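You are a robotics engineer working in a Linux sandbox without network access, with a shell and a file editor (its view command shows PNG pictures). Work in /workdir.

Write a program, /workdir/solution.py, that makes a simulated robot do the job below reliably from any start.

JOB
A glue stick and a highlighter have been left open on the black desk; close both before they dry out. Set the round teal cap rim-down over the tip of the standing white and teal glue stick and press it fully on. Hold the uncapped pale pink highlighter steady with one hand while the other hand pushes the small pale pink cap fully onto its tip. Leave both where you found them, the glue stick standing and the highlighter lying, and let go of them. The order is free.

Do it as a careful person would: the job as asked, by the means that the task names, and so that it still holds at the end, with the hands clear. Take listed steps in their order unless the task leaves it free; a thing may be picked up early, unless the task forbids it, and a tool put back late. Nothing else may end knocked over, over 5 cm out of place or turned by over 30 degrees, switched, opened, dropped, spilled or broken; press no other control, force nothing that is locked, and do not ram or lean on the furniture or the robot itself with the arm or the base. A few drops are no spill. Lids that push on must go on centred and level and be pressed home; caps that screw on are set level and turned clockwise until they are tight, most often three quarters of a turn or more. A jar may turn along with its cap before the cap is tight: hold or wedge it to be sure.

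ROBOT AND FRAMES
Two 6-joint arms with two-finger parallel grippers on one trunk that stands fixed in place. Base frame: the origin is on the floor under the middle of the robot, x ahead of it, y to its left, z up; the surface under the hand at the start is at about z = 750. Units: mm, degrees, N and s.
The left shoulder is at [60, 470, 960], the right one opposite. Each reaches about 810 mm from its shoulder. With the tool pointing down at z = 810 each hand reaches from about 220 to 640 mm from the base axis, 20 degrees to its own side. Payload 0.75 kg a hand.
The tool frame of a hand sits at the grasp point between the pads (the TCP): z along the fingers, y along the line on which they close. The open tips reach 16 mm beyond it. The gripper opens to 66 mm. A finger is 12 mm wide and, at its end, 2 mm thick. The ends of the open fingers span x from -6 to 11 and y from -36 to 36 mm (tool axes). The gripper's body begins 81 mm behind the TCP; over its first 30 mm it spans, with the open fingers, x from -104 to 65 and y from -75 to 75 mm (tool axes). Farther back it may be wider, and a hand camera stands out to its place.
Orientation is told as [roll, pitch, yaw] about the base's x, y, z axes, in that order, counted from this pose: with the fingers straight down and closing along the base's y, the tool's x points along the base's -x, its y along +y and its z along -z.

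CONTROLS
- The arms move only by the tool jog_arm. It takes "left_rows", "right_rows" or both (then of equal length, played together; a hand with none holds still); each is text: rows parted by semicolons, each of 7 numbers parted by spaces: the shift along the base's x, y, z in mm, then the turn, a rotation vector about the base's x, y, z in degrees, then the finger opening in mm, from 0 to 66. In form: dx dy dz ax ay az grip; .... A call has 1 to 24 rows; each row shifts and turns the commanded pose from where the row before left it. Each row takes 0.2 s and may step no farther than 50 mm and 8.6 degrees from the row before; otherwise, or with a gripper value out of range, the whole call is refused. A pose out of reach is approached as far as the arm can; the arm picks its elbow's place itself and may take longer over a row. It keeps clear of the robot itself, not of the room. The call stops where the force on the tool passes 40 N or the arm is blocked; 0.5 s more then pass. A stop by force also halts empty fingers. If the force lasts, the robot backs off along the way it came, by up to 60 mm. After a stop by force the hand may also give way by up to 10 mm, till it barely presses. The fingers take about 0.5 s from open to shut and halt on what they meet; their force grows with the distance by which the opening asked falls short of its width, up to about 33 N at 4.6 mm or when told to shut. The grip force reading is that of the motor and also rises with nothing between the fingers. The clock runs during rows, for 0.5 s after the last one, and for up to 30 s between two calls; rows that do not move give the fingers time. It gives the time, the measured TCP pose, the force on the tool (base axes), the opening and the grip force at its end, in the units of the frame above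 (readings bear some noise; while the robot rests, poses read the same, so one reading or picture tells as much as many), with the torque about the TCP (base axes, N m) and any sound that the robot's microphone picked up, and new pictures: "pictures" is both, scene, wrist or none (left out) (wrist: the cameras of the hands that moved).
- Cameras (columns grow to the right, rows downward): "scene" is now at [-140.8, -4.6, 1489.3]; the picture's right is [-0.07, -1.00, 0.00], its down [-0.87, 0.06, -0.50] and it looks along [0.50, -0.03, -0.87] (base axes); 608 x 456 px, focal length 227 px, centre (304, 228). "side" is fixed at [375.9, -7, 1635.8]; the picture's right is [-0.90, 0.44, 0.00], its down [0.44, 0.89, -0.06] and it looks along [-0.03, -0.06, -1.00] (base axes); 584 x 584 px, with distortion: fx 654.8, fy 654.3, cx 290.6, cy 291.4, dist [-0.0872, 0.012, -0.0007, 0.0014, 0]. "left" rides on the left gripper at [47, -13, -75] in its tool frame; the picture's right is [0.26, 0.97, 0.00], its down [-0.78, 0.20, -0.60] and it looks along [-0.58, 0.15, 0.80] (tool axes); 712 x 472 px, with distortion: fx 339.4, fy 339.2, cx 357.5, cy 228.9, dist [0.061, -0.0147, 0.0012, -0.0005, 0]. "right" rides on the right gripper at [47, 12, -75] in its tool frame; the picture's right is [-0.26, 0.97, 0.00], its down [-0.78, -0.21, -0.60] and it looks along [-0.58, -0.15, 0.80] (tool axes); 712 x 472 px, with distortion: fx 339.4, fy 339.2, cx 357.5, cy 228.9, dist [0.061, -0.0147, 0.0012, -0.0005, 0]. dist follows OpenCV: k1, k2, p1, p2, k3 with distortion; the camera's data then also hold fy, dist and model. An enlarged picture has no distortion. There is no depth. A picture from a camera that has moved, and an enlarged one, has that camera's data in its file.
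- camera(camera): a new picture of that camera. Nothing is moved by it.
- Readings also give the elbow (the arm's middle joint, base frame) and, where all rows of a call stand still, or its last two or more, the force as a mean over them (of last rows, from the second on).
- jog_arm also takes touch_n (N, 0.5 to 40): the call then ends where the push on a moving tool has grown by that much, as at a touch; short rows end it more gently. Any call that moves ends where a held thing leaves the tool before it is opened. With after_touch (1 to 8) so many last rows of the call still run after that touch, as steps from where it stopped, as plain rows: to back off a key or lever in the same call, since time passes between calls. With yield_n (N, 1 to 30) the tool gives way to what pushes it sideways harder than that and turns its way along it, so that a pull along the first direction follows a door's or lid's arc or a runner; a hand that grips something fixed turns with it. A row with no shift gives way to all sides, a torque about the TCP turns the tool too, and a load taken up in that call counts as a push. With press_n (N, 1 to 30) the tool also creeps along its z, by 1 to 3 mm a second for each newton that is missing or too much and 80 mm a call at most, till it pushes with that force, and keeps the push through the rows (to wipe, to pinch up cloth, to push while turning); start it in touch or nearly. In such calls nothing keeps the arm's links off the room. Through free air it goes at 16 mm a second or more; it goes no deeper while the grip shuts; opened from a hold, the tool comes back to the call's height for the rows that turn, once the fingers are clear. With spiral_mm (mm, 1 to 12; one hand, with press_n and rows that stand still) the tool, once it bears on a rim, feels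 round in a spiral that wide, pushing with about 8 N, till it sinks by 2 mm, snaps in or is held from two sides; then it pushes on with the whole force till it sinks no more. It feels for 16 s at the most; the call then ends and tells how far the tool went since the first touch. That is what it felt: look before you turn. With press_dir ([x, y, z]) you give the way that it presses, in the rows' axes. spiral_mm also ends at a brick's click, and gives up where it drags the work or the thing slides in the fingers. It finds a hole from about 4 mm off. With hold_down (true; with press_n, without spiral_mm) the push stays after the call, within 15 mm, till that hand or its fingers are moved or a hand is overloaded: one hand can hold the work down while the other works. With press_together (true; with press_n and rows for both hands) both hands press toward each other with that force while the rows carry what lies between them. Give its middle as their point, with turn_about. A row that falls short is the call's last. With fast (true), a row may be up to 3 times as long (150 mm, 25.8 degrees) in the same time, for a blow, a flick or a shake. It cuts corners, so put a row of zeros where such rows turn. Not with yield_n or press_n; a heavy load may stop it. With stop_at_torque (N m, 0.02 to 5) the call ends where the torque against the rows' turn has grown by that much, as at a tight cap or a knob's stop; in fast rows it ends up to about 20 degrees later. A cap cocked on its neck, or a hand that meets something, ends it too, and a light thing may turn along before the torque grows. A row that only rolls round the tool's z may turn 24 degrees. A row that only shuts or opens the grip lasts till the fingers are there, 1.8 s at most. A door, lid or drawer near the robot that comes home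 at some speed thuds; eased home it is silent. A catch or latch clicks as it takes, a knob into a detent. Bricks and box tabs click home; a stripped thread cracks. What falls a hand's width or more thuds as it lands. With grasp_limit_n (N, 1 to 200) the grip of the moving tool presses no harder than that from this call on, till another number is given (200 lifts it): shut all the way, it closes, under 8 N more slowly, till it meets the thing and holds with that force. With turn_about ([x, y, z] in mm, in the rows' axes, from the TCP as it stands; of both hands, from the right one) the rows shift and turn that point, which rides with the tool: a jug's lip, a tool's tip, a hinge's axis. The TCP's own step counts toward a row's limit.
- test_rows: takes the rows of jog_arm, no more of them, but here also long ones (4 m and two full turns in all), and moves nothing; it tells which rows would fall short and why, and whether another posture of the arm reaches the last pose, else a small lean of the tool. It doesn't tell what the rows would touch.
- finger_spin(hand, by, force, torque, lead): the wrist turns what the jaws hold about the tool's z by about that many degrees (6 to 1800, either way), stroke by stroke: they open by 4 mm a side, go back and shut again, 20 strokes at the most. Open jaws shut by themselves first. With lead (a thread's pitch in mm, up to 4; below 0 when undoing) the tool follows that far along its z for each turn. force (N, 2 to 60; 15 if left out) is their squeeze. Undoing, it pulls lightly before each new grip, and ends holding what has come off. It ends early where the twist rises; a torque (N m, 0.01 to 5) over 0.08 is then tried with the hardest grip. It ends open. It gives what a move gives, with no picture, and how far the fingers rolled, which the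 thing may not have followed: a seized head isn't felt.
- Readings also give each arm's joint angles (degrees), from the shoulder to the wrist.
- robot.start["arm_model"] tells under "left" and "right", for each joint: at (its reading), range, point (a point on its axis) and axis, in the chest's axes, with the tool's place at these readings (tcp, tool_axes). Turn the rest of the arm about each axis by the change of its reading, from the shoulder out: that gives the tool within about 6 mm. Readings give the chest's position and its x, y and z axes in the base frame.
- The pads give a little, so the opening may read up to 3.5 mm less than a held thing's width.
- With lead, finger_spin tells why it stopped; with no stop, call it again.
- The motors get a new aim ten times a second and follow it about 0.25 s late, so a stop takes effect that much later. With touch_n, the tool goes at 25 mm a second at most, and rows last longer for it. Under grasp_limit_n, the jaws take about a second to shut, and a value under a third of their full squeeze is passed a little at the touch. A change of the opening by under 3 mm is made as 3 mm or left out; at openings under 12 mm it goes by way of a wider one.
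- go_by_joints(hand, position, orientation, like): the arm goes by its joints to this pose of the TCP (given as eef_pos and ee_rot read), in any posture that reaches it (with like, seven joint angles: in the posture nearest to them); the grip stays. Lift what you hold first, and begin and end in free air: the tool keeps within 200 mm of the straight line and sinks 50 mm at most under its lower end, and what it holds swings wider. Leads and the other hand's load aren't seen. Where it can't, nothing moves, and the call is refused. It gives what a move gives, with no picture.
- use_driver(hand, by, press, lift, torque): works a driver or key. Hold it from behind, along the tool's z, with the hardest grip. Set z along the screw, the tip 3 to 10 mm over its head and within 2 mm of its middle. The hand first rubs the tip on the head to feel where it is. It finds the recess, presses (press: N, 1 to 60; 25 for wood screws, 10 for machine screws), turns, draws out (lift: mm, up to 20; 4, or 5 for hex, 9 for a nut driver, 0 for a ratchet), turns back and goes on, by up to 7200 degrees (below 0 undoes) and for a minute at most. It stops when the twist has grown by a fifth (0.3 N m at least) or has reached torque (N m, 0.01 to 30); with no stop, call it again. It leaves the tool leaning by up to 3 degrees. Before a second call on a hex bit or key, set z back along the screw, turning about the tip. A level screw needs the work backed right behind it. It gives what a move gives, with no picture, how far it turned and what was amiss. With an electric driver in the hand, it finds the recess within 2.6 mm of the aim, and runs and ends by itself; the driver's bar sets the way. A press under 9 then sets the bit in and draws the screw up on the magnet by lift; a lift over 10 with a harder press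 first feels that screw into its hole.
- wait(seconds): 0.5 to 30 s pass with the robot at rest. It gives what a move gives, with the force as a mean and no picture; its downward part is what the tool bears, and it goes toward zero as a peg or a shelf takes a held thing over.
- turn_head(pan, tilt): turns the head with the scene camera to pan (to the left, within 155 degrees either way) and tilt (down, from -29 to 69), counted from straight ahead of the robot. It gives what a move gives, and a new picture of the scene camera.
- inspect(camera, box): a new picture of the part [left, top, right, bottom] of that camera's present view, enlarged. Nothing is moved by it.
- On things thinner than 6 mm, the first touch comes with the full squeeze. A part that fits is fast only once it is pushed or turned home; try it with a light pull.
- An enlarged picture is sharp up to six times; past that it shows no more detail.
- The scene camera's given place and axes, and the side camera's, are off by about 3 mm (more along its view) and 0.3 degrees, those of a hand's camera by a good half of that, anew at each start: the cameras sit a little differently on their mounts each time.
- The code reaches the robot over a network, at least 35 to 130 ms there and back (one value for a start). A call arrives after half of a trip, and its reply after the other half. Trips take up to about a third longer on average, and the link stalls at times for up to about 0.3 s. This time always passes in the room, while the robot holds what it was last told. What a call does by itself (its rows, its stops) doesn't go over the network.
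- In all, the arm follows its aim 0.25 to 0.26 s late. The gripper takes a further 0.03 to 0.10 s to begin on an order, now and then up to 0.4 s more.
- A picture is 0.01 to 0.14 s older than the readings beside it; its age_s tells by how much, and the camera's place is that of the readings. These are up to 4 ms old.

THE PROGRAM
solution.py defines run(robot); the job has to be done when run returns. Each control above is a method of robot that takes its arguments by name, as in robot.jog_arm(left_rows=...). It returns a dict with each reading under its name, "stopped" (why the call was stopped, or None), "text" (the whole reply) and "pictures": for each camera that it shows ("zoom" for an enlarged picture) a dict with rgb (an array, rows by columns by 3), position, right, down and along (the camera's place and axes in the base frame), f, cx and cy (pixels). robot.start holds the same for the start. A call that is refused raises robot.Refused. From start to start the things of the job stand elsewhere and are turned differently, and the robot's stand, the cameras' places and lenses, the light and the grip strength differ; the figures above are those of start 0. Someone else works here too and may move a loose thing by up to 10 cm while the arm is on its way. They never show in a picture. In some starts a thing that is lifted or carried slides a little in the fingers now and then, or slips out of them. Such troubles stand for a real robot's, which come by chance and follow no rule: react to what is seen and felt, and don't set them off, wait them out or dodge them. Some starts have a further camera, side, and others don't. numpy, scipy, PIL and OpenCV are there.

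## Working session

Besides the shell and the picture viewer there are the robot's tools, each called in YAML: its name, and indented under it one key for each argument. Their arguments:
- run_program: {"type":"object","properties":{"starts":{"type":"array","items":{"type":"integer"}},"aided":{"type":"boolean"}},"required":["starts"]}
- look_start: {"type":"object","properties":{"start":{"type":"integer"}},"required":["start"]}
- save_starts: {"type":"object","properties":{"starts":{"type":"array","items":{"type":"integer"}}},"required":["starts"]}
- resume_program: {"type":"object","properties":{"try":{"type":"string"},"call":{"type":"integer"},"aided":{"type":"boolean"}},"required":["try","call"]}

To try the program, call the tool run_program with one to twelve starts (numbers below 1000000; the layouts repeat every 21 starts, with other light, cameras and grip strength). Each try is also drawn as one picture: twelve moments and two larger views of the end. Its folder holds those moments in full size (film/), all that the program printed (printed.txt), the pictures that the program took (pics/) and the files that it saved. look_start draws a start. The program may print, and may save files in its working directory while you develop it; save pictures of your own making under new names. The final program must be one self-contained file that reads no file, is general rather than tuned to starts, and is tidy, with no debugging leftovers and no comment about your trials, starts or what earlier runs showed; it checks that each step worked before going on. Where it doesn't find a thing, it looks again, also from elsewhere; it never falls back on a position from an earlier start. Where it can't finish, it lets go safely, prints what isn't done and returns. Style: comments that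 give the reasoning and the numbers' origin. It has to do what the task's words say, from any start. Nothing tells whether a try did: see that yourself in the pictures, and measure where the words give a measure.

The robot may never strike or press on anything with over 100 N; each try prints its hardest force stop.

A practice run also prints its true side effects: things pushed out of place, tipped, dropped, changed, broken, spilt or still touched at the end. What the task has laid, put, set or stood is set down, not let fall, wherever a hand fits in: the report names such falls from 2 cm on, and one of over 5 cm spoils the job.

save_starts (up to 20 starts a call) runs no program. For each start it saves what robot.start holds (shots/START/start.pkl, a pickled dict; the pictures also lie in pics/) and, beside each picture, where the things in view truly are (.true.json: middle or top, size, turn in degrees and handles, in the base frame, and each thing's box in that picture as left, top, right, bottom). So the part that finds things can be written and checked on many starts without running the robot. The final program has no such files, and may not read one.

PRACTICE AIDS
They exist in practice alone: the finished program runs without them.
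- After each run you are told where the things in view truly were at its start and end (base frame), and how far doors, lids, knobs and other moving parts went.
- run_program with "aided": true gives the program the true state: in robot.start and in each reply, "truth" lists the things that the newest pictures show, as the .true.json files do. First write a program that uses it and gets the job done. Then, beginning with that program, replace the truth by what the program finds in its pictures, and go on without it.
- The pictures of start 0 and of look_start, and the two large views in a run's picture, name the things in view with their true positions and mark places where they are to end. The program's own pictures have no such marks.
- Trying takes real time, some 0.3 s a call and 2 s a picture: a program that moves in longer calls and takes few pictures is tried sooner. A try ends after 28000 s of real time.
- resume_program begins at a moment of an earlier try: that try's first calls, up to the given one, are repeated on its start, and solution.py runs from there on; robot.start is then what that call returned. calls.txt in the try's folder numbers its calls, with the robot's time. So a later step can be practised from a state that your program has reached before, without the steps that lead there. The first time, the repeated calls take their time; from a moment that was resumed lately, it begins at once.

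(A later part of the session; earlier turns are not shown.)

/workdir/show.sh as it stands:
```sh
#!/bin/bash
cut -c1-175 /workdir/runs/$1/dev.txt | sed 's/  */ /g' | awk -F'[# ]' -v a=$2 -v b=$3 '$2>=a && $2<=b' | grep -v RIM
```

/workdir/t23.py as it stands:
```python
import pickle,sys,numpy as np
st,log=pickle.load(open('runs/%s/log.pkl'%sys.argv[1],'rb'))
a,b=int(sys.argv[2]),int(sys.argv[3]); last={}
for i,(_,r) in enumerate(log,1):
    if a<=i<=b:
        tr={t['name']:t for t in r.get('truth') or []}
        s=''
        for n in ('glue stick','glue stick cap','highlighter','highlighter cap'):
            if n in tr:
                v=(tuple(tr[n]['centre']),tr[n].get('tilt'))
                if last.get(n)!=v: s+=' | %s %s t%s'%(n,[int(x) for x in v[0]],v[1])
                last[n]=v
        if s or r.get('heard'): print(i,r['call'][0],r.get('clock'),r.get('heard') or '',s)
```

```bash
cd /workdir; ./show.sh 024_start16 318 328 | cut -c1-150; echo; ./show.sh 024_start16 529 572 | grep -v " s \(glue\|teal\)" | cut -c1-150; python3 t23.py 024_start16 519 575
```

```text
#318 l go [507.8 133.7 867.7] err [ 0.7 -0.6 -0.3 -0.2 -0.1 0. ] F [-23.3 17.8 -1.5] gap 45.5 
#319 l teal cap ok 0.95 n212 [-0.3 4.4 0.2] [-0.7 0.8 0.4] doubt [21.1 2.7] err [-2.7 -6.1 0.6] tilt 90
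#320 l go [507.9 134.3 824.8] err [ 0.7 0.1 3.9 -0.1 -0.5 -0.1] F [ 5.5 -4. 5.3] gap 45.5 
#321 l go [505.9 136. 816.9] err [-1.3 1.7 -4. 0.5 0.2 -0.1] F [-13.7 10.5 2.8] gap 45.5 
#322 l go [507.6 133.7 820.9] err [ 0.5 -0.6 -0.1 -0. 0. 0. ] F [-17.7 12. -1.4] gap 45.5 
#323 l teal cap ok 0.95 n210 [ 0.8 0.2 -0.8] [-0.7 1.9 1.4] doubt [3.1 0.7] err [-2.7 -6.1 0.6] tilt 90
#324 l go [507.1 134. 796.9] err [-0.1 -0.2 0.9 -0.2 -0.2 -0.1] F [ 4.5 -4.4 4.6] gap 45.5 
#325 l teal cap ok 0.97 n208 [ 0. -0.3 -0.1] [-0.3 1.9 1.4] doubt [2.1 0.6] err [-2.7 -6.1 0.6] tilt 90
#326 l go [505. 136.2 768.3] err [-2.2 1.9 0.3 0.2 0.4 -0.2] F [-18.6 13.6 13.6] gap 45.5 
#327 !! None stopped in row 1 (left hand): the force on the tool passed its limit at 40 N (the readings are from after the stop); the commanded pose i
#327 PRINT Beginning anew: the left arm was stopped: stopped in row 1 (left hand): the force on the tool passed its limit at 40 N (the readings are fr
#327 > recover
#327 > travel left
#328 l go [509.6 132.3 829.7] err [ 4.2 -3.6 1.6 -0.5 -0.5 0.5] F [-2.3 2.6 -7.8] gap 45.5 

#529 s highlighter ok 0.96 n268 [-0.5 1.5 -1.4] [-0.5 0.2 0.5] doubt [10.2 10. ] err [-3.1 -5.2 0. ] tilt 90
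#533 s pink cap NO 0.53 n67 [-0.9 1.2 -0.9] [-0. -1.9 -1.9] doubt [ 4.1 10. ] err [-7. -8. 11.9] tilt 90
#534 s pink cap NO 0.25 n69 [-1.2 1.5 -1.2] [0. 3.2 4. ] doubt [ 4.1 10. ] err [-97. -53. 11.9] tilt 90
#535 s pink cap NO 0.49 n66 [ 0.7 1.5 -1.1] [-0. -2.4 -3.1] doubt [ 4.2 10. ] err [ 221. -248. 11.9] tilt 90
#536 s pink cap ok 0.99 n31 [13.1 10. -7.8] [-0. 0.3 0.4] doubt [ 5.1 10. ] err [-15.3 19. -0. ] tilt 90
#536 > tell_ends teal cap
#537 l teal cap ok 0.99 n83 [-1.8 -0.4 4. ] [-0.3 -0.8 1.7] doubt [28.1 3.7]
#538 l teal cap ok 0.98 n115 [ 0. -0.2 -0.5] [ 0.1 0.1 -0. ] doubt [3.5 0.8]
#538 facing left -0.72
#538 END z 0 uneven 0.73
#539 r teal cap NO 0.00 n0 [0. 0. 0.] [0. 0. 0.] doubt [56.6 5.5]
#541 facing scene -0.42
#541 END z 0 uneven 0.27
#542 l teal cap ok 0.99 n114 [-0. 0. -0.1] [0. 0. 0.] doubt [2.2 0.5]
#543 l teal cap ok 0.99 n114 [ 0. 0. -0.1] [0. 0.1 0. ] doubt [1.8 0.5]
#543 END z 0.0 uneven 0.75
#543 axis [ 0.8 -0.6 -0. ]
#543 > tell_ends pink cap
#544 l pink cap ok 0.80 n107 [-1.3 1.9 -2.8] [ 0.3 0.1 -0.8] doubt [4.8 1.8] err [-16.1 18.6 0. ] tilt 90
#545 l pink cap ok 0.99 n89 [-0.2 0. 0.1] [-0.1 0.1 -0. ] doubt [1.7 0.7] err [-16.1 18.6 0. ] tilt 90
#545 facing left 0.39
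#545 END z 35.7 uneven 0.20
#546 r pink cap ok 0.86 n41 [-19.5 -72.8 -10.7] [ 7.6 -1.9 -2.2] doubt [42.4 5.5] err [-16.2 18.6 0. ] tilt 90
#547 r pink cap ok 0.64 n168 [-20.3 25. -31.5] [-2.1 -1.4 -1.7] doubt [8. 1.7] err [-16.5 18.6 0. ] tilt 90
#547 facing right -0.63
#547 END z 0 uneven 0.00
#548 s pink cap ok 0.99 n32 [ 0.4 0. -0. ] [-0. -0.1 -0.1] doubt [1. 0.5] err [-16.5 18.3 0. ] tilt 90
#549 s pink cap ok 0.99 n32 [ 0.1 0.1 -0. ] [-0. -0.1 -0.1] doubt [0.8 0.5] err [-16.6 18.2 0. ] tilt 90
#549 facing scene -0.34
#549 END z 0 uneven 0.00
#550 r pink cap ok 0.66 n143 [-3.5 3.9 -2.1] [-0.6 -0.3 0.9] doubt [3.2 0.8] err [-16.5 18.2 0. ] tilt 90
#551 r pink cap ok 0.72 n131 [-0.4 0.5 -0.8] [-0.7 -0.2 0.3] doubt [1.9 0.7] err [-16.6 18.2 0. ] tilt 90
#552 l pink cap ok 0.99 n88 [-0.2 0. 0.2] [-0. 0.1 -0.2] doubt [1.2 0.5] err [-16.6 18.2 0. ] tilt 90
#553 l pink cap ok 0.98 n87 [-0.1 -0. 0.1] [-0. 0.1 -0.1] doubt [1.2 0.5] err [-16.6 18.2 0. ] tilt 90
#554 s pink cap ok 0.96 n40 [ 0.2 0.1 -0.1] [-0. -0.1 -0.1] doubt [0.8 0.4] err [-16.7 18.1 0. ] tilt 90
#555 s pink cap ok 0.96 n40 [ 0.1 0. -0. ] [-0. -0.1 -0.1] doubt [0.8 0.3] err [-16.7 18.1 0. ] tilt 90
#555 axis [ 0.7 0.7 -0. ]
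#555 > close_highlighter
#555 > move right pink cap
#555 > pick right pink cap
#556 r grip 32.0 gap 32.0 0.1
#556 > travel right
#558 r swung [334. -82.3 862.2] q [54.2 18. 97.7 -6.3 57.7 12.3] off [ 1.9 4.9 0.8 1.8 -12.7 2.1] t 479.2
#558 > watch
#560 s highlighter ok 0.97 n232 [ 0.1 0. -0.2] [-0.4 -0.1 0.2] doubt [0.8 0.4] err [-3. -5. 0.] tilt 90
#562 s pink cap ok 0.97 n32 [ 0. 0. -0.] [-0. -0. -0.1] doubt [0.8 0.3] err [-16.7 18.1 0. ] tilt 90
#563 r go [337.4 -74.1 864.5] err [ 0.5 0.9 -1.3 0.1 0.1 0.1] F [ -8.2 -12.5 -0.6] gap 32.0 
#564 r pink cap ok 0.76 n121 [ 30. -24. -1.] [2.6 1.6 4.7] doubt [9.5 2. ] err [-16.9 18. 0. ] tilt 90
#565 r go [346.2 -65.7 818.8] err [ 0.7 0.9 -1.6 0. -0. 0. ] F [ -7.9 -12.1 2. ] gap 32.0 
#566 r pink cap ok 0.89 n64 [ 0.5 -1.1 -1.1] [-0.2 -1.1 0.9] doubt [3.5 0.9] err [-16.9 18. 0. ] tilt 90
#567 r go [350.2 -61.6 795.2] err [ 0.2 0.5 -1.1 -0.1 0.1 0. ] F [ -9.4 -12.8 3.8] gap 32.0 
#568 r pink cap ok 0.70 n80 [ 0.8 1.3 -1. ] [-0.4 -0.3 0.1] doubt [3.3 0.8] err [-16.9 18. 0. ] tilt 90
#569 r go [355.1 -57.9 768.2] err [-0.1 -0.8 -1. 0.3 0. -0. ] F [ -8.6 -12. 4.4] gap 32.0 
#570 r pink cap ok 0.70 n77 [ 0.4 0.9 -1.3] [-0.4 -0.1 -0. ] doubt [2.6 0.8] err [-16.9 18. 0. ] tilt 90
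#571 r grip 0 gap 0.0 26.1
#571 PRINT Beginning anew: the right hand missed the pink cap.
#571 > recover
#572 r grip 45 gap 45.4 0.0
#572 > travel right
519 jog_arm 444.1   | glue stick [380, 44, 791] t0 | glue stick cap [508, 141, 762] t90 | highlighter [329, -81, 756] t90 | highlighter cap [382, -78, 882] t1
520 jog_arm 446.0   | highlighter cap [382, -84, 865] t30
521 jog_arm 446.9   | highlighter cap [368, -79, 756] t90
```

```bash
cd /workdir && ls && wc -l src/*.py && cat build.sh && cat dev_run.py
```

```text
__pycache__
b1.txt
b2.txt
bench.py
build.sh
calib0.py
dev_base.py
dev_log.py
dev_run.py
devlib.py
exp.py
exp_pick.py
ls_truth.py
mont.py
my
pics
runs
shots
show.sh
showfits.py
showlog.py
solution.py
src
src_v1
src_v2
start0
t1.py
t10.py
t11.py
t12.py
t13.py
t14.py
t15.py
t16.py
t17.py
t18.py
t19.py
t2.py
t20.py
t21.py
t22.py
t23.py
t24.py
t25.py
t26.py
t3.py
t4.py
t5.py
t6.py
t7.py
t8.py
t9.py
verdict.py
vis_dev.py
   70 src/10_geom.py
  315 src/20_vision.py
  173 src/30_arm.py
  201 src/40_world.py
  132 src/50_plan.py
   99 src/55_desk.py
  148 src/60_moves.py
  212 src/70_job.py
 1350 total
#!/bin/bash
# usage: build.sh [extra files]  -> solution.py
cd /workdir; cat src/*.py "$@" > solution.py; python3 -m py_compile solution.py && wc -l solution.py


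# ---- development wrapper
import pickle, time, traceback, functools
np.set_printoptions(precision=1,suppress=True,linewidth=220)
LOG=[]; CUR={}
def dlog(*a):
    R=CUR['R']; LOG.append('#%d '%len(R.log)+' '.join(str(v) for v in a))
class Logged:
    def __init__(s,robot):
        s._r=robot; s.start=robot.start; s.Refused=robot.Refused; s.log=[]; s.truth={t['name']:t for t in robot.start.get('truth',[])}
    def __getattr__(s,name):
        f=getattr(s._r,name)
        def call(**kw):
            r=f(**kw); r['call']=(name,kw); s.log.append(('',r))
            for t in r.get('truth',[]) or []: s.truth[t['name']]=t
            if r.get('heard') or r.get('stopped'): dlog('!!',r.get('heard'),r.get('stopped'))
            return r
        return call
TN={'glue stick':'glue stick','teal cap':'glue stick cap','highlighter':'highlighter','pink cap':'highlighter cap'}
_locate=locate; _measure=World.measure
def locate(view,shape,guess,spread,solids):
    fit=_locate(view,shape,guess,spread,solids); CUR['fit']=(guess,spread,solids,fit); return fit
def dev_measure(self,name,view,thing,*a,**k):
    d=self.doubt(name,thing); ok=_measure(self,name,view,thing,*a,**k); guess,spread,so,fit=CUR['fit']; R=CUR['R']; r=R.log[-1][1]
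    r.setdefault('fits',[]).append(dict(thing=thing.name,cam=name,shape=thing.shape.parts,guess=guess,spread=spread,C=fit.C,share=fit.share,count=fit.count,solids=so,cov=fit.cov,ok=ok,held=thing.holder and thing.holder.hand))
    s,t=between(guess,fit.C); tr=[t_ for t_ in r.get('truth') or [] if t_['name']==TN[thing.name]]
    dlog('   ',name[0],'%-11s %s %.2f n%d'%(thing.name,'ok' if ok else 'NO',fit.share,fit.count),s,t,'doubt',d,*(('err',apply(thing.T,thing.shape.middle)-tr[0]['centre'],'tilt',tr[0].get('tilt')) if tr else ()))
    return ok
World.measure=dev_measure
def trace(cls,name,after=None):
    f=getattr(cls,name)
    @functools.wraps(f)
    def g(self,*a,**k):
        if not after: dlog('>',name,*[getattr(v,'hand',None) or v.name for v in a if hasattr(v,'hand') or hasattr(v,'name')])
        r=f(self,*a,**k)
        if after: after(self,*a,**k)
        return r
    setattr(cls,name,g)
for n in ('survey','watch','stand_by','pick','travel','lower','let_go','cap_on','close_glue','close_highlighter','recover','put_back','move','bring_home','bring'):
    if hasattr(Job,n): trace(Job,n)
def after_follow(s,path,push=None):
    extra=''
    W=CUR['W']
    for base,cap in W.caps.items():
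        if cap.holder is s and base.place is not None:
            p=apply(inv(base.T),cap.T[:3,3])-[0,0,base.seat]
            if np.linalg.norm(p)<45: extra='rim %s'%p
    dlog(' ',s.hand[0],'go',s.T[:3,3],'err',np.r_[between(path[-1],s.T)],'F',s.force,'gap',s.gap,extra,'push %s'%push if push is not None else '')
trace(Arm,'follow',after_follow)
trace(Arm,'swing_to',lambda s,q: dlog(' ',s.hand[0],'swung',s.T[:3,3],'q',s.q,'off',s.offset,'t',s.reply['clock']))
trace(Arm,'grip',lambda s,o: dlog(' ',s.hand[0],'grip',o,'gap',s.gap,s.reply[s.hand+'_gripper_force']))
_look=World.look
def rimtxt(W,cap,base):
    D=inv(base.T)@cap.T; return 'RIM %s tilt %s'%(np.round(D[:3,3]-[0,0,base.seat],1),np.round(np.degrees(D[:2,2]),1))
def dev_look(W,name,things,points=None,**k):
    r=_look(W,name,things,points,**k)
    if points is not None and len(things)==2 and things[0].holder:
        cap,base=things; dlog('    ',name[0],rimtxt(W,cap,base))
        if SCENE2 and name==cap.holder.hand and base is W.stick:
            keep=W.P.copy(),W.head_error.copy(),[a.offset.copy() for a in W.arms.values()],[t.place for t in W.things]
            _look(W,'scene',things,points,least=0.5); dlog('     s',rimtxt(W,cap,base))
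            W.P,W.head_error=keep[:2]
            for a,o in zip(W.arms.values(),keep[2]): a.offset=o
            for t,p in zip(W.things,keep[3]): t.place=p
    return r
World.look=dev_look; SCENE2=False
DROPS=2
_un=unevenness
def unevenness(view,shape,C,z):
    v=_un(view,shape,C,z); dlog('   END z',z,'uneven %.2f'%v); CUR['R'].log[-1][1]['end']=(shape.is_round,C,z,v); return v
_te=Desk.tell_ends
def dev_te(self,cap):
    dlog('> tell_ends',cap.name)
    if DROPS:
        for cam in self.slot:
            if all(self.look(cam,[cap]) for _ in range(2)):
                C=inv(self.camera(cam))@cap.T; f=unit(inv(C)[:3,3]-cap.shape.middle)[2]; dlog('   facing',cam,'%.2f'%f); unevenness(self.view,cap.shape,C,cap.shape.z1 if f>0 else 0)
    _te(self,cap); dlog('   axis',cap.T[:3,2])
Desk.tell_ends=dev_te
_swing=Arm.swing_to
def dev_swing(s,goal):
    W=CUR['W']; n=CUR.setdefault('dropped',{}); rng=CUR.setdefault('rng',np.random.default_rng(int(abs(s.rest.sum())*10)))
    if s.load in W.caps.values() and n.get(s.load,0)<DROPS:
        n[s.load]=n.get(s.load,0)+1
        s.go(nudge(s.T,UP*(DESK+rng.uniform(50,90)-s.load.T[2,3]),rot(UP*rng.uniform(0,360))@[rng.uniform(10,35),0,0]),15,tries=1)
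        dlog('DROP',s.load.name,s.load.T[:3,3]); s.grip(s.gap+10); s.grip(0)
    _swing(s,goal)
Arm.swing_to=dev_swing
_print=print
def print(*a): dlog('PRINT',*a); _print('#%d'%len(CUR['R'].log),*a)
def run(robot):
    CUR.clear(); LOG.clear(); R=CUR['R']=Logged(robot); t0=time.time()
    try:
        CUR['W']=Job(R); CUR['W'].work()
    except Exception: print(traceback.format_exc()[-700:])
    finally:
        open('dev.txt','w').write('\n'.join(LOG)+'\n'); pickle.dump((R.start,R.log),open('log.pkl','wb'))
        _print('real %.0fs cpu %.0fs'%(time.time()-t0,time.process_time()))
```

```bash
cd /workdir && cat src/10_geom.py src/20_vision.py
```

```text
import itertools

import cv2
import numpy as np
from scipy.ndimage import map_coordinates
from scipy.spatial import ConvexHull
from scipy.spatial.transform import Rotation

UP = np.array([0.0, 0.0, 1.0])
TOOL_DOWN = np.diag([-1.0, 1.0, -1.0])   # the tool's axes at roll, pitch, yaw = 0


# ---------------------------------------------------------------- poses (4 x 4, mm, degrees)

def rot(vector):
    return Rotation.from_rotvec(vector, degrees=True).as_matrix()


def rotvec(matrix):
    return Rotation.from_matrix(matrix).as_rotvec(degrees=True)


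def pose(position=(0, 0, 0), axes=np.eye(3)):
    T = np.eye(4)
    T[:3, :3], T[:3, 3] = axes, position
    return T


def inv(T):
    return pose(-T[:3, :3].T @ T[:3, 3], T[:3, :3].T)


def apply(T, points):
    return np.asarray(points, float) @ T[:3, :3].T + T[:3, 3]


def nudge(T, shift=(0, 0, 0), turn=(0, 0, 0), about=None):
    """T turned about a point (its own origin by default) and shifted, in the outer axes."""
    about = T[:3, 3] if about is None else about
    R = rot(turn)
    return pose(R @ (T[:3, 3] - about) + about + shift, R @ T[:3, :3])


def between(A, B):
    """The shift and the turn that take pose A to pose B."""
    return B[:3, 3] - A[:3, 3], rotvec(B[:3, :3] @ A[:3, :3].T)


def unit(v):
    return np.asarray(v, float) / np.linalg.norm(v)


def swing(a, b):
    """The least turn that takes direction a to direction b."""
    axis = np.cross(a, b)
    size = np.linalg.norm(axis)
    return axis / max(size, 1e-9) * np.degrees(np.arctan2(size, np.dot(a, b)))


def angle(a, b):
    return np.degrees(np.arctan2(np.linalg.norm(np.cross(a, b)), np.dot(a, b)))


def heading(v):
    return np.degrees(np.arctan2(v[1], v[0]))


def leaning(azimuth, tilt):
    """Tool axes with the fingers leaning from straight down toward an azimuth, closing level."""
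    return rot([0, 0, azimuth]) @ rot([0, -tilt, 0]) @ TOOL_DOWN


# ---------------------------------------------------------------- the shapes of the four things

def rod(width, z0, z1, bevel0=0.0, bevel1=0.0):
    """Corners of a bevelled cylinder along z."""
    a = np.linspace(0, 2 * np.pi, 72, endpoint=False)
    r = width / 2
    rings = [(r - bevel0, z0), (r, z0 + bevel0), (r, z1 - bevel1), (r - bevel1, z1)]
    return np.vstack([np.c_[k * np.cos(a), k * np.sin(a), np.full(len(a), z)] for k, z in rings])


def bar(wx, wy, z0, z1, radius):
    """Corners of a box along z with rounded edges."""
    ball = np.array([unit(v) for v in itertools.product(range(4), repeat=3) if max(v) == 3])
    corner = ball * radius + np.array([wx, wy, z1 - z0]) / 2 - radius
    return np.vstack([corner * s for s in itertools.product((-1, 1), repeat=3)]) + [0, 0, (z0 + z1) / 2]


def box(xs, ys, zs):
    return np.array(list(itertools.product(xs, ys, zs)), float)


class Shape:
    """Convex, coloured parts stacked along z."""

    def __init__(self, parts, is_round):
        self.parts, self.is_round = parts, is_round
        corners = np.vstack([v for _, v in parts])
        self.z0, self.z1 = corners[:, 2].min(), corners[:, 2].max()
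        self.radius = corners[:, 1].max()
        self.middle = np.array([0, 0, (self.z0 + self.z1) / 2])
        self.bounds = box((-self.radius, self.radius), (-self.radius, self.radius), (self.z0, self.z1))


# Sizes in mm, measured on the parts. Each has z toward its closed end or tip. The origin is a
# cap's rim, the glue stick's foot, and the highlighter's shoulder, where its cap comes to sit.
STICK_SHOULDER = 61.8
STICK_BODY = [("white", rod(25.15, 0, 15.8, 0.3, 0.3)), ("teal", rod(23.9, 15.8, 19.8)),
              ("white", rod(24.65, 19.8, 59.8)), ("teal", rod(24.3, 59.8, STICK_SHOULDER, 0, 0.6))]
STICK = Shape(STICK_BODY + [("teal", rod(19.0, STICK_SHOULDER, 76.4, 0, 0.6)),
                            ("white", rod(16.1, 76.4, 82.0, 0, 0.35))], True)
TEAL_CAP = Shape([("teal", rod(25.27, 0, 35, 0.1, 1.1))], True)
PEN_BODY = [("pink", bar(12, 12, -129, 0, 1.3))]
PEN = Shape(PEN_BODY + [("pink", rod(7.0, 0, 13.9, 0, 0.4)), ("pink", bar(2, 4, 13.9, 22, 0.3))], False)
PINK_CAP = Shape([("pink", bar(12, 12, 0, 35.7, 1.3))], False)
CLOSED_STICK = Shape(STICK_BODY + [("teal", TEAL_CAP.parts[0][1] + STICK_SHOULDER * UP)], True)
CLOSED_PEN = Shape([("pink", bar(12, 12, -129, 35.7, 1.3))], False)


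# ---------------------------------------------------------------- fitting a shape to a picture

def ramp(x, low, high):
    return np.clip((x - low) / (high - low), 0, 1)


def sample(image, at):
    return map_coordinates(image, at.T[::-1], order=0).T


class View:
    """An enlarged picture (these have no distortion) and how teal, pink or white each pixel is."""

    def __init__(self, picture):
        self.rgb = picture["rgb"].astype(np.float32)
        self.size = np.array(self.rgb.shape[1::-1])
        self.f = picture["f"]
        self.centre = np.array([picture["cx"], picture["cy"]]) - 0.5
        self.T = camera_pose(picture)
        smooth = cv2.GaussianBlur(self.rgb, (0, 0), 0.8)
        r, g, b = smooth.transpose(2, 0, 1)
        self.light = smooth.min(2)
        self.dark = max(10.0, min(80.0, np.percentile(self.light, 30)))   # the desk's level
        teal = ramp((np.minimum(g, b) - r) / (np.maximum(g, b) + 15), 0.08, 0.2)
        # Beige has red over green too, but also green over blue; lit pink may burn out to white.
        pink = np.maximum(ramp(r - g - 0.6 * np.maximum(g - b, 0), 4 + 0.015 * r, 10 + 0.035 * r), ramp(r, 240, 250))
        white = ramp(self.light, 1.2 * self.dark + 8, 1.7 * self.dark + 20) * (1 - teal)
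        self.colour = {"teal": teal, "pink": pink, "white": white}

    def pixels(self, points):
        return points[..., :2] / points[..., 2:] * self.f + self.centre

    def ray(self, pixel):
        return unit(np.r_[(pixel - self.centre) / self.f, 1])


def camera_pose(picture):
    axes = np.array([picture["right"], picture["down"], picture["along"]]).T
    return pose(picture["position"], Rotation.from_matrix(axes).as_matrix())


def hidden(points, solids):
    """Which points (camera frame) lie in or behind one of these convex solids (lists of planes)."""
    out = np.zeros(len(points), bool)
    for planes in solids:
        rate = points @ planes[:, :3].T
        t = -planes[:, 3] / np.where(abs(rate) < 1e-9, 1e-9, rate)
        enter = np.where(rate < 0, t, 0).max(1)
        leave = np.where(rate >= 0, t, 1).min(1)
        out |= np.maximum(enter, 0) < np.minimum(leave, 1)
    return out


class Outline:
    """Points, `step` pixels apart, where a shape at pose C (camera frame) shows an edge."""

    def __init__(self, view, shape, C, solids, step):
        hulls = []
        for _, corners in shape.parts:
            # A long part may pass beside the lens: cut it off 20 mm in front of it.
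            corners = corners.copy()
            short = np.clip(20 - apply(C, corners)[:, 2], 0, None)
            corners[:, 2] += short / (C[2, 2] if abs(C[2, 2]) > 0.05 else 1)
            u = view.pixels(apply(C, corners))
            ring = cv2.convexHull(u.astype(np.float32), returnPoints=False)[:, 0]
            ring = np.r_[ring, ring[0]]
            edge = np.diff(u[ring], axis=0)
            length = np.linalg.norm(edge, axis=1) + 1e-9
            hulls.append((corners[ring], u[ring], np.c_[edge[:, 1], -edge[:, 0]] / length[:, None], length))

        def depth(k, at):
            _, u, normal, length = hulls[k]
            return ((u[:-1] * normal).sum(1) - at @ normal.T)[:, length > 1e-3].min(1)

        # Of stacked parts, the one nearer to the lens along the axis hides the other.
        eye = inv(C)[2, 3]
        away = [max(v[:, 2].min() - eye, eye - v[:, 2].max(), 0) for _, v in shape.parts]
        found = []
        for k, (colour, _) in enumerate(shape.parts):
            corners, _, normal, length = hulls[k]
            run = np.r_[0, np.cumsum(length)]
            t = np.arange(step / 2, min(run[-1], 20000), step)
            i = np.searchsorted(run, t) - 1
            z = apply(C, corners)[:, 2]
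            w = (t - run[i]) / length[i]
            w = (w * z[i] / (w * z[i] + (1 - w) * z[i + 1]))[:, None]
            X, n = corners[i] * (1 - w) + corners[i + 1] * w, normal[i]
            if shape.is_round and len(hulls) == 1 and 0 < unit(inv(C)[:3, 3] - [0, 0, shape.z1])[2] < 0.42:
                # Gloss pales an end face seen at under 25 degrees: use its near edge, not its far one.
                X[X[:, 2] > shape.z1 - 0.01, :2] *= -1
            at = view.pixels(apply(C, X))
            keep = ((at > -view.size / 3) & (at < view.size * 4 / 3)).all(1) & ~hidden(apply(C, X), solids)
            beyond = np.full(len(at), "", "U5")
            for j in sorted(set(range(len(hulls))) - {k}, key=lambda j: -away[j]):
                if away[j] < away[k]:
                    keep &= (depth(j, at) < -1.5) & (depth(j, at + 3 * n) < 0)
                else:
                    beyond[depth(j, at + 2 * n) > 0] = shape.parts[j][0]
            keep &= beyond != colour
            # Teal is the surest colour, so an edge between white and teal counts as the teal's.
            flip = beyond == "teal"
            found.append((X[keep], np.where(flip[:, None], -n, n)[keep], np.where(flip, "teal", colour)[keep]))
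        self.points, self.normals, self.colours = (np.concatenate(v) for v in zip(*found))


def find_edges(view, line, C, reach):
    """For each outline point the nearest good edge along its normal: pixel, in view, found."""
    n, rows = line.normals, np.arange(len(line.points))
    at = view.pixels(apply(C, line.points))
    s = np.arange(-reach - 7, reach + 8.0)
    across = np.c_[-n[:, 1], n[:, 0]][:, None, None] * np.array([-1.5, 0, 1.5])[:, None]
    grid = (at[:, None] + s[:, None] * n[:, None])[:, :, None] + across
    in_view = ((grid >= 0) & (grid <= view.size - 1)).all((1, 2, 3))

    def profile(image):
        return map_coordinates(image, [grid[..., 1], grid[..., 0]], order=1).mean(2)

    own = np.zeros(grid.shape[:2])
    for colour in set(line.colours):
        own += profile(view.colour[colour]) * (line.colours == colour)[:, None]
    # Gloss greys a part's very edge, so its colour only vouches for an edge; the slope places it.
    inner = np.max([np.roll(own, k, 1) for k in range(2, 7)], 0)
    outer = np.mean([np.roll(own, -k, 1) for k in range(2, 5)], 0)
    rgb = np.stack([profile(view.rgb[..., c]) for c in range(3)], -1)
    step = np.roll(rgb, 1, 1) - np.roll(rgb, -1, 1)
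    slope = np.linalg.norm(step, axis=2)
    peak = (slope >= np.roll(slope, 1, 1)) & (slope >= np.roll(slope, -1, 1)) & (abs(s) <= reach)
    score = peak * slope / (slope + 25) * inner * (1 - 0.75 * outer)
    best = np.maximum(np.argmax(score * np.exp(-0.5 * (s / (1.2 * reach)) ** 2), 1), 2)
    near = best[:, None] + np.arange(-2, 3)
    weight = (step[rows[:, None], near] * step[rows, best][:, None]).sum(-1)
    weight = np.clip(weight - 0.4 * weight[:, 2:3], 0, None)
    offset = (weight * s[near]).sum(1) / (weight.sum(1) + 1e-9)
    return at + offset[:, None] * n, in_view, in_view & (score[rows, best] > 0.1)


class Fit:
    """A shape's pose C in the camera frame, and the share of its `count` outline points found.

    `cov` is what the picture alone leaves open, and `rest` the step by which it would go on.
    """

    def __init__(self, C, share=0.0, count=0, cov=None, rest=None):
        self.C, self.share, self.count, self.cov, self.rest = C, share, count, cov, rest


def refine(view, shape, C, solids, guess, trust, reaches):
    """Robust least squares on the edges within these reaches (mm), held to a guess by `trust`."""
    for mm in reaches:
        distance = apply(C, shape.middle)[2]
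        if distance < 25:
            return Fit(C)
        reach = int(np.clip(mm * view.f / distance, 3, 60))
        line = Outline(view, shape, C, solids, np.clip(view.f / distance * 0.6, 2, 5))
        if len(line.points) < 12:
            return Fit(C)
        at, in_view, found = find_edges(view, line, C, reach)
        if found.sum() < 12:
            return Fit(C)
        X, n, at = line.points[found], line.normals[found], at[found]
        scale = max(0.7, reach / 3)
        for _ in range(5):
            P = apply(C, X)
            miss = ((view.pixels(P) - at) * n).sum(1)
            pull = np.c_[n, -(n * P[:, :2]).sum(1) / P[:, 2]] * view.f / P[:, 2:]
            J = np.c_[pull, np.radians(np.cross(P - C[:3, 3], pull))]
            # Neighbouring points share their errors, so each counts as twice the scale off.
            w = 1 / (1 + (miss / scale) ** 2) ** 2 / (2 * scale) ** 2
            known = J.T @ (J * w[:, None])
            d = -np.linalg.solve(known + trust, J.T @ (w * miss) + trust @ np.r_[between(guess, C)])
            C = nudge(C, d[:3], d[3:])
    cov = np.linalg.inv(known + 1e-4 * np.eye(6))
    rest = -cov @ J.T @ (w * miss) - d
    if shape.is_round:
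        cov[3:, 3:] += 1e4 * np.outer(C[:3, 2], C[:3, 2])
    return Fit(C, (1 / (1 + (miss / 1.3) ** 2)).sum() / in_view.sum(), int(in_view.sum()), cov, rest)


def slide(view, shape, C, solids, reach, spins):
    """The pose, shifted by up to `reach` pixels and spun in the picture, whose outline fits best."""
    middle = apply(C, shape.middle)
    gap = max(1.5, 1.5 * view.f / max(middle[2], 50))
    steps = np.arange(-reach, reach + 1, max(1, gap / 1.2, reach / 40))
    shifts = np.stack(np.meshgrid(steps, steps), -1).reshape(-1, 2)
    soft = {c: cv2.GaussianBlur(view.colour[c], (0, 0), gap / 1.5) for c, _ in shape.parts}
    best, best_pose = 0, C
    for spin in spins:
        B = nudge(C, turn=unit(middle) * spin, about=middle)
        line = Outline(view, shape, B, solids, max(3, 1.5 * gap))
        if not len(line.points):
            continue
        at = view.pixels(apply(B, line.points))
        total = np.zeros(len(shifts))
        for colour in set(line.colours):
            mine = line.colours == colour
            inner, outer = (map_coordinates(soft[colour], (at[mine] + k * gap * line.normals[mine]
                                                           + shifts[:, None]).T[::-1], order=0, cval=np.nan)
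                            for k in (-1, 1))
            # A point without an edge costs, or a bar would slide along to bring more of it in view.
            total += np.nansum(inner - outer - 0.3, 0)
        if total.max() > best:
            anchor = np.clip(at, 0, view.size).mean(0)
            turn = swing(view.ray(anchor), view.ray(anchor + shifts[np.argmax(total)]))
            best, best_pose = total.max(), pose(axes=rot(turn)) @ B
    return best_pose


def locate(view, shape, guess, spread, solids):
    """Fits a shape to a picture, from a guess at its pose whose covariance is `spread`."""
    trust = np.linalg.inv(4 * spread + np.eye(6))
    mm, degrees = (np.sqrt(np.linalg.eigvalsh(M)[-1]) for M in (spread[:3, :3], spread[3:5, 3:5]))
    fine = (1.5, 1, 0.6, 0.4, 0.4)
    fits = [refine(view, shape, guess, solids, guess, trust, fine)]
    if fits[0].share < 0.9:
        reach = min((3 * mm + 2) / max(apply(guess, shape.middle)[2], 50), 0.35) * view.f
        C = slide(view, shape, guess, solids, reach, min(degrees + 2, 6) * np.array([0, -1, 1, -2, 2]))
        fits.append(refine(view, shape, C, solids, guess, trust, (4, 4, 2.5) * int(mm > 2) + fine))
    best = max(fits, key=lambda fit: fit.share)
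    if not shape.is_round and 0.3 < best.share < 0.95:
        # A square bar has nearly the same outline when rolled a little, or when shifted till the
        # near edge of its end face passes for the far one: try both, either way.
        for change in (-10 * best.C[:3, 2], 10 * best.C[:3, 2]):
            fits.append(refine(view, shape, nudge(best.C, turn=change), solids, guess, trust, fine))
            if mm > 5:
                fits.append(refine(view, shape, nudge(best.C, change), solids, guess, trust, (4, 4, 2.5) + fine))
    return max(fits, key=lambda fit: fit.share)


def search(view, shape, poses, spots, solids):
    """The likeliest of these poses, moved to any of these spots: those with the shape's colours
    inside their outline and not outside it, where the dark desk should be."""
    to_camera = inv(view.T)
    dark = 1 - ramp(view.rgb.max(2), 1.5 * view.dark + 15, 2.2 * view.dark + 30)
    likely = np.max([view.colour[colour] for colour, _ in shape.parts], 0) > 0.4
    if not shape.is_round:      # there is much pink paper about, but not with the desk close by
        likely &= cv2.blur(dark, (41, 41)) > 0.15
    middles = apply(to_camera, spots + apply(poses[0], shape.middle))
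    spots = spots[sample(likely, view.pixels(middles)) & (middles[:, 2] > 50) & ~hidden(middles, solids)]
    scores = np.zeros((len(poses), len(spots)))
    tiles = spots // 150      # within such a tile a thing is seen from much the same side
    for tile in np.unique(tiles, axis=0):
        here = (tiles == tile).all(1)
        for score, T in zip(scores, poses):
            C = to_camera @ nudge(T, spots[here].mean(0))
            gap = 3 * view.f / apply(C, shape.middle)[2]      # 3 mm, in pixels
            edge = Outline(view, shape, C, [], 2 * gap)
            at = view.pixels(apply(to_camera, spots[here, None] + apply(T, edge.points)))
            for colour in set(edge.colours):
                mine, image = edge.colours == colour, view.colour[colour]
                inner, outer = (at[:, mine] + k * gap * edge.normals[mine] for k in (-1, 1))
                fit = sample(image, inner) * (1 - sample(image, outer)) * (0.25 + 0.75 * sample(dark, outer))
                score[here] += fit.sum(1) / len(mine)
    best = []
    while len(best) < 3 and scores.max(initial=0) > 0.3:
        k, spot = np.unravel_index(scores.argmax(), scores.shape)
        best.append(nudge(poses[k], spots[spot]))
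        scores[:, np.linalg.norm(spots - spots[spot], axis=1) < 20] = 0
    return best


def unevenness(view, shape, C, z):
    """By what share the middle of a cap's end face at z differs in brightness from its border."""
    ring = rod(2 * shape.radius, z, z)
    middle, border = (np.median(sample(view.rgb.sum(2), view.pixels(apply(C, ring * [k, k, 1])))) for k in (0.3, 0.86))
    return abs(middle - border) / max(middle, border, 1)
```

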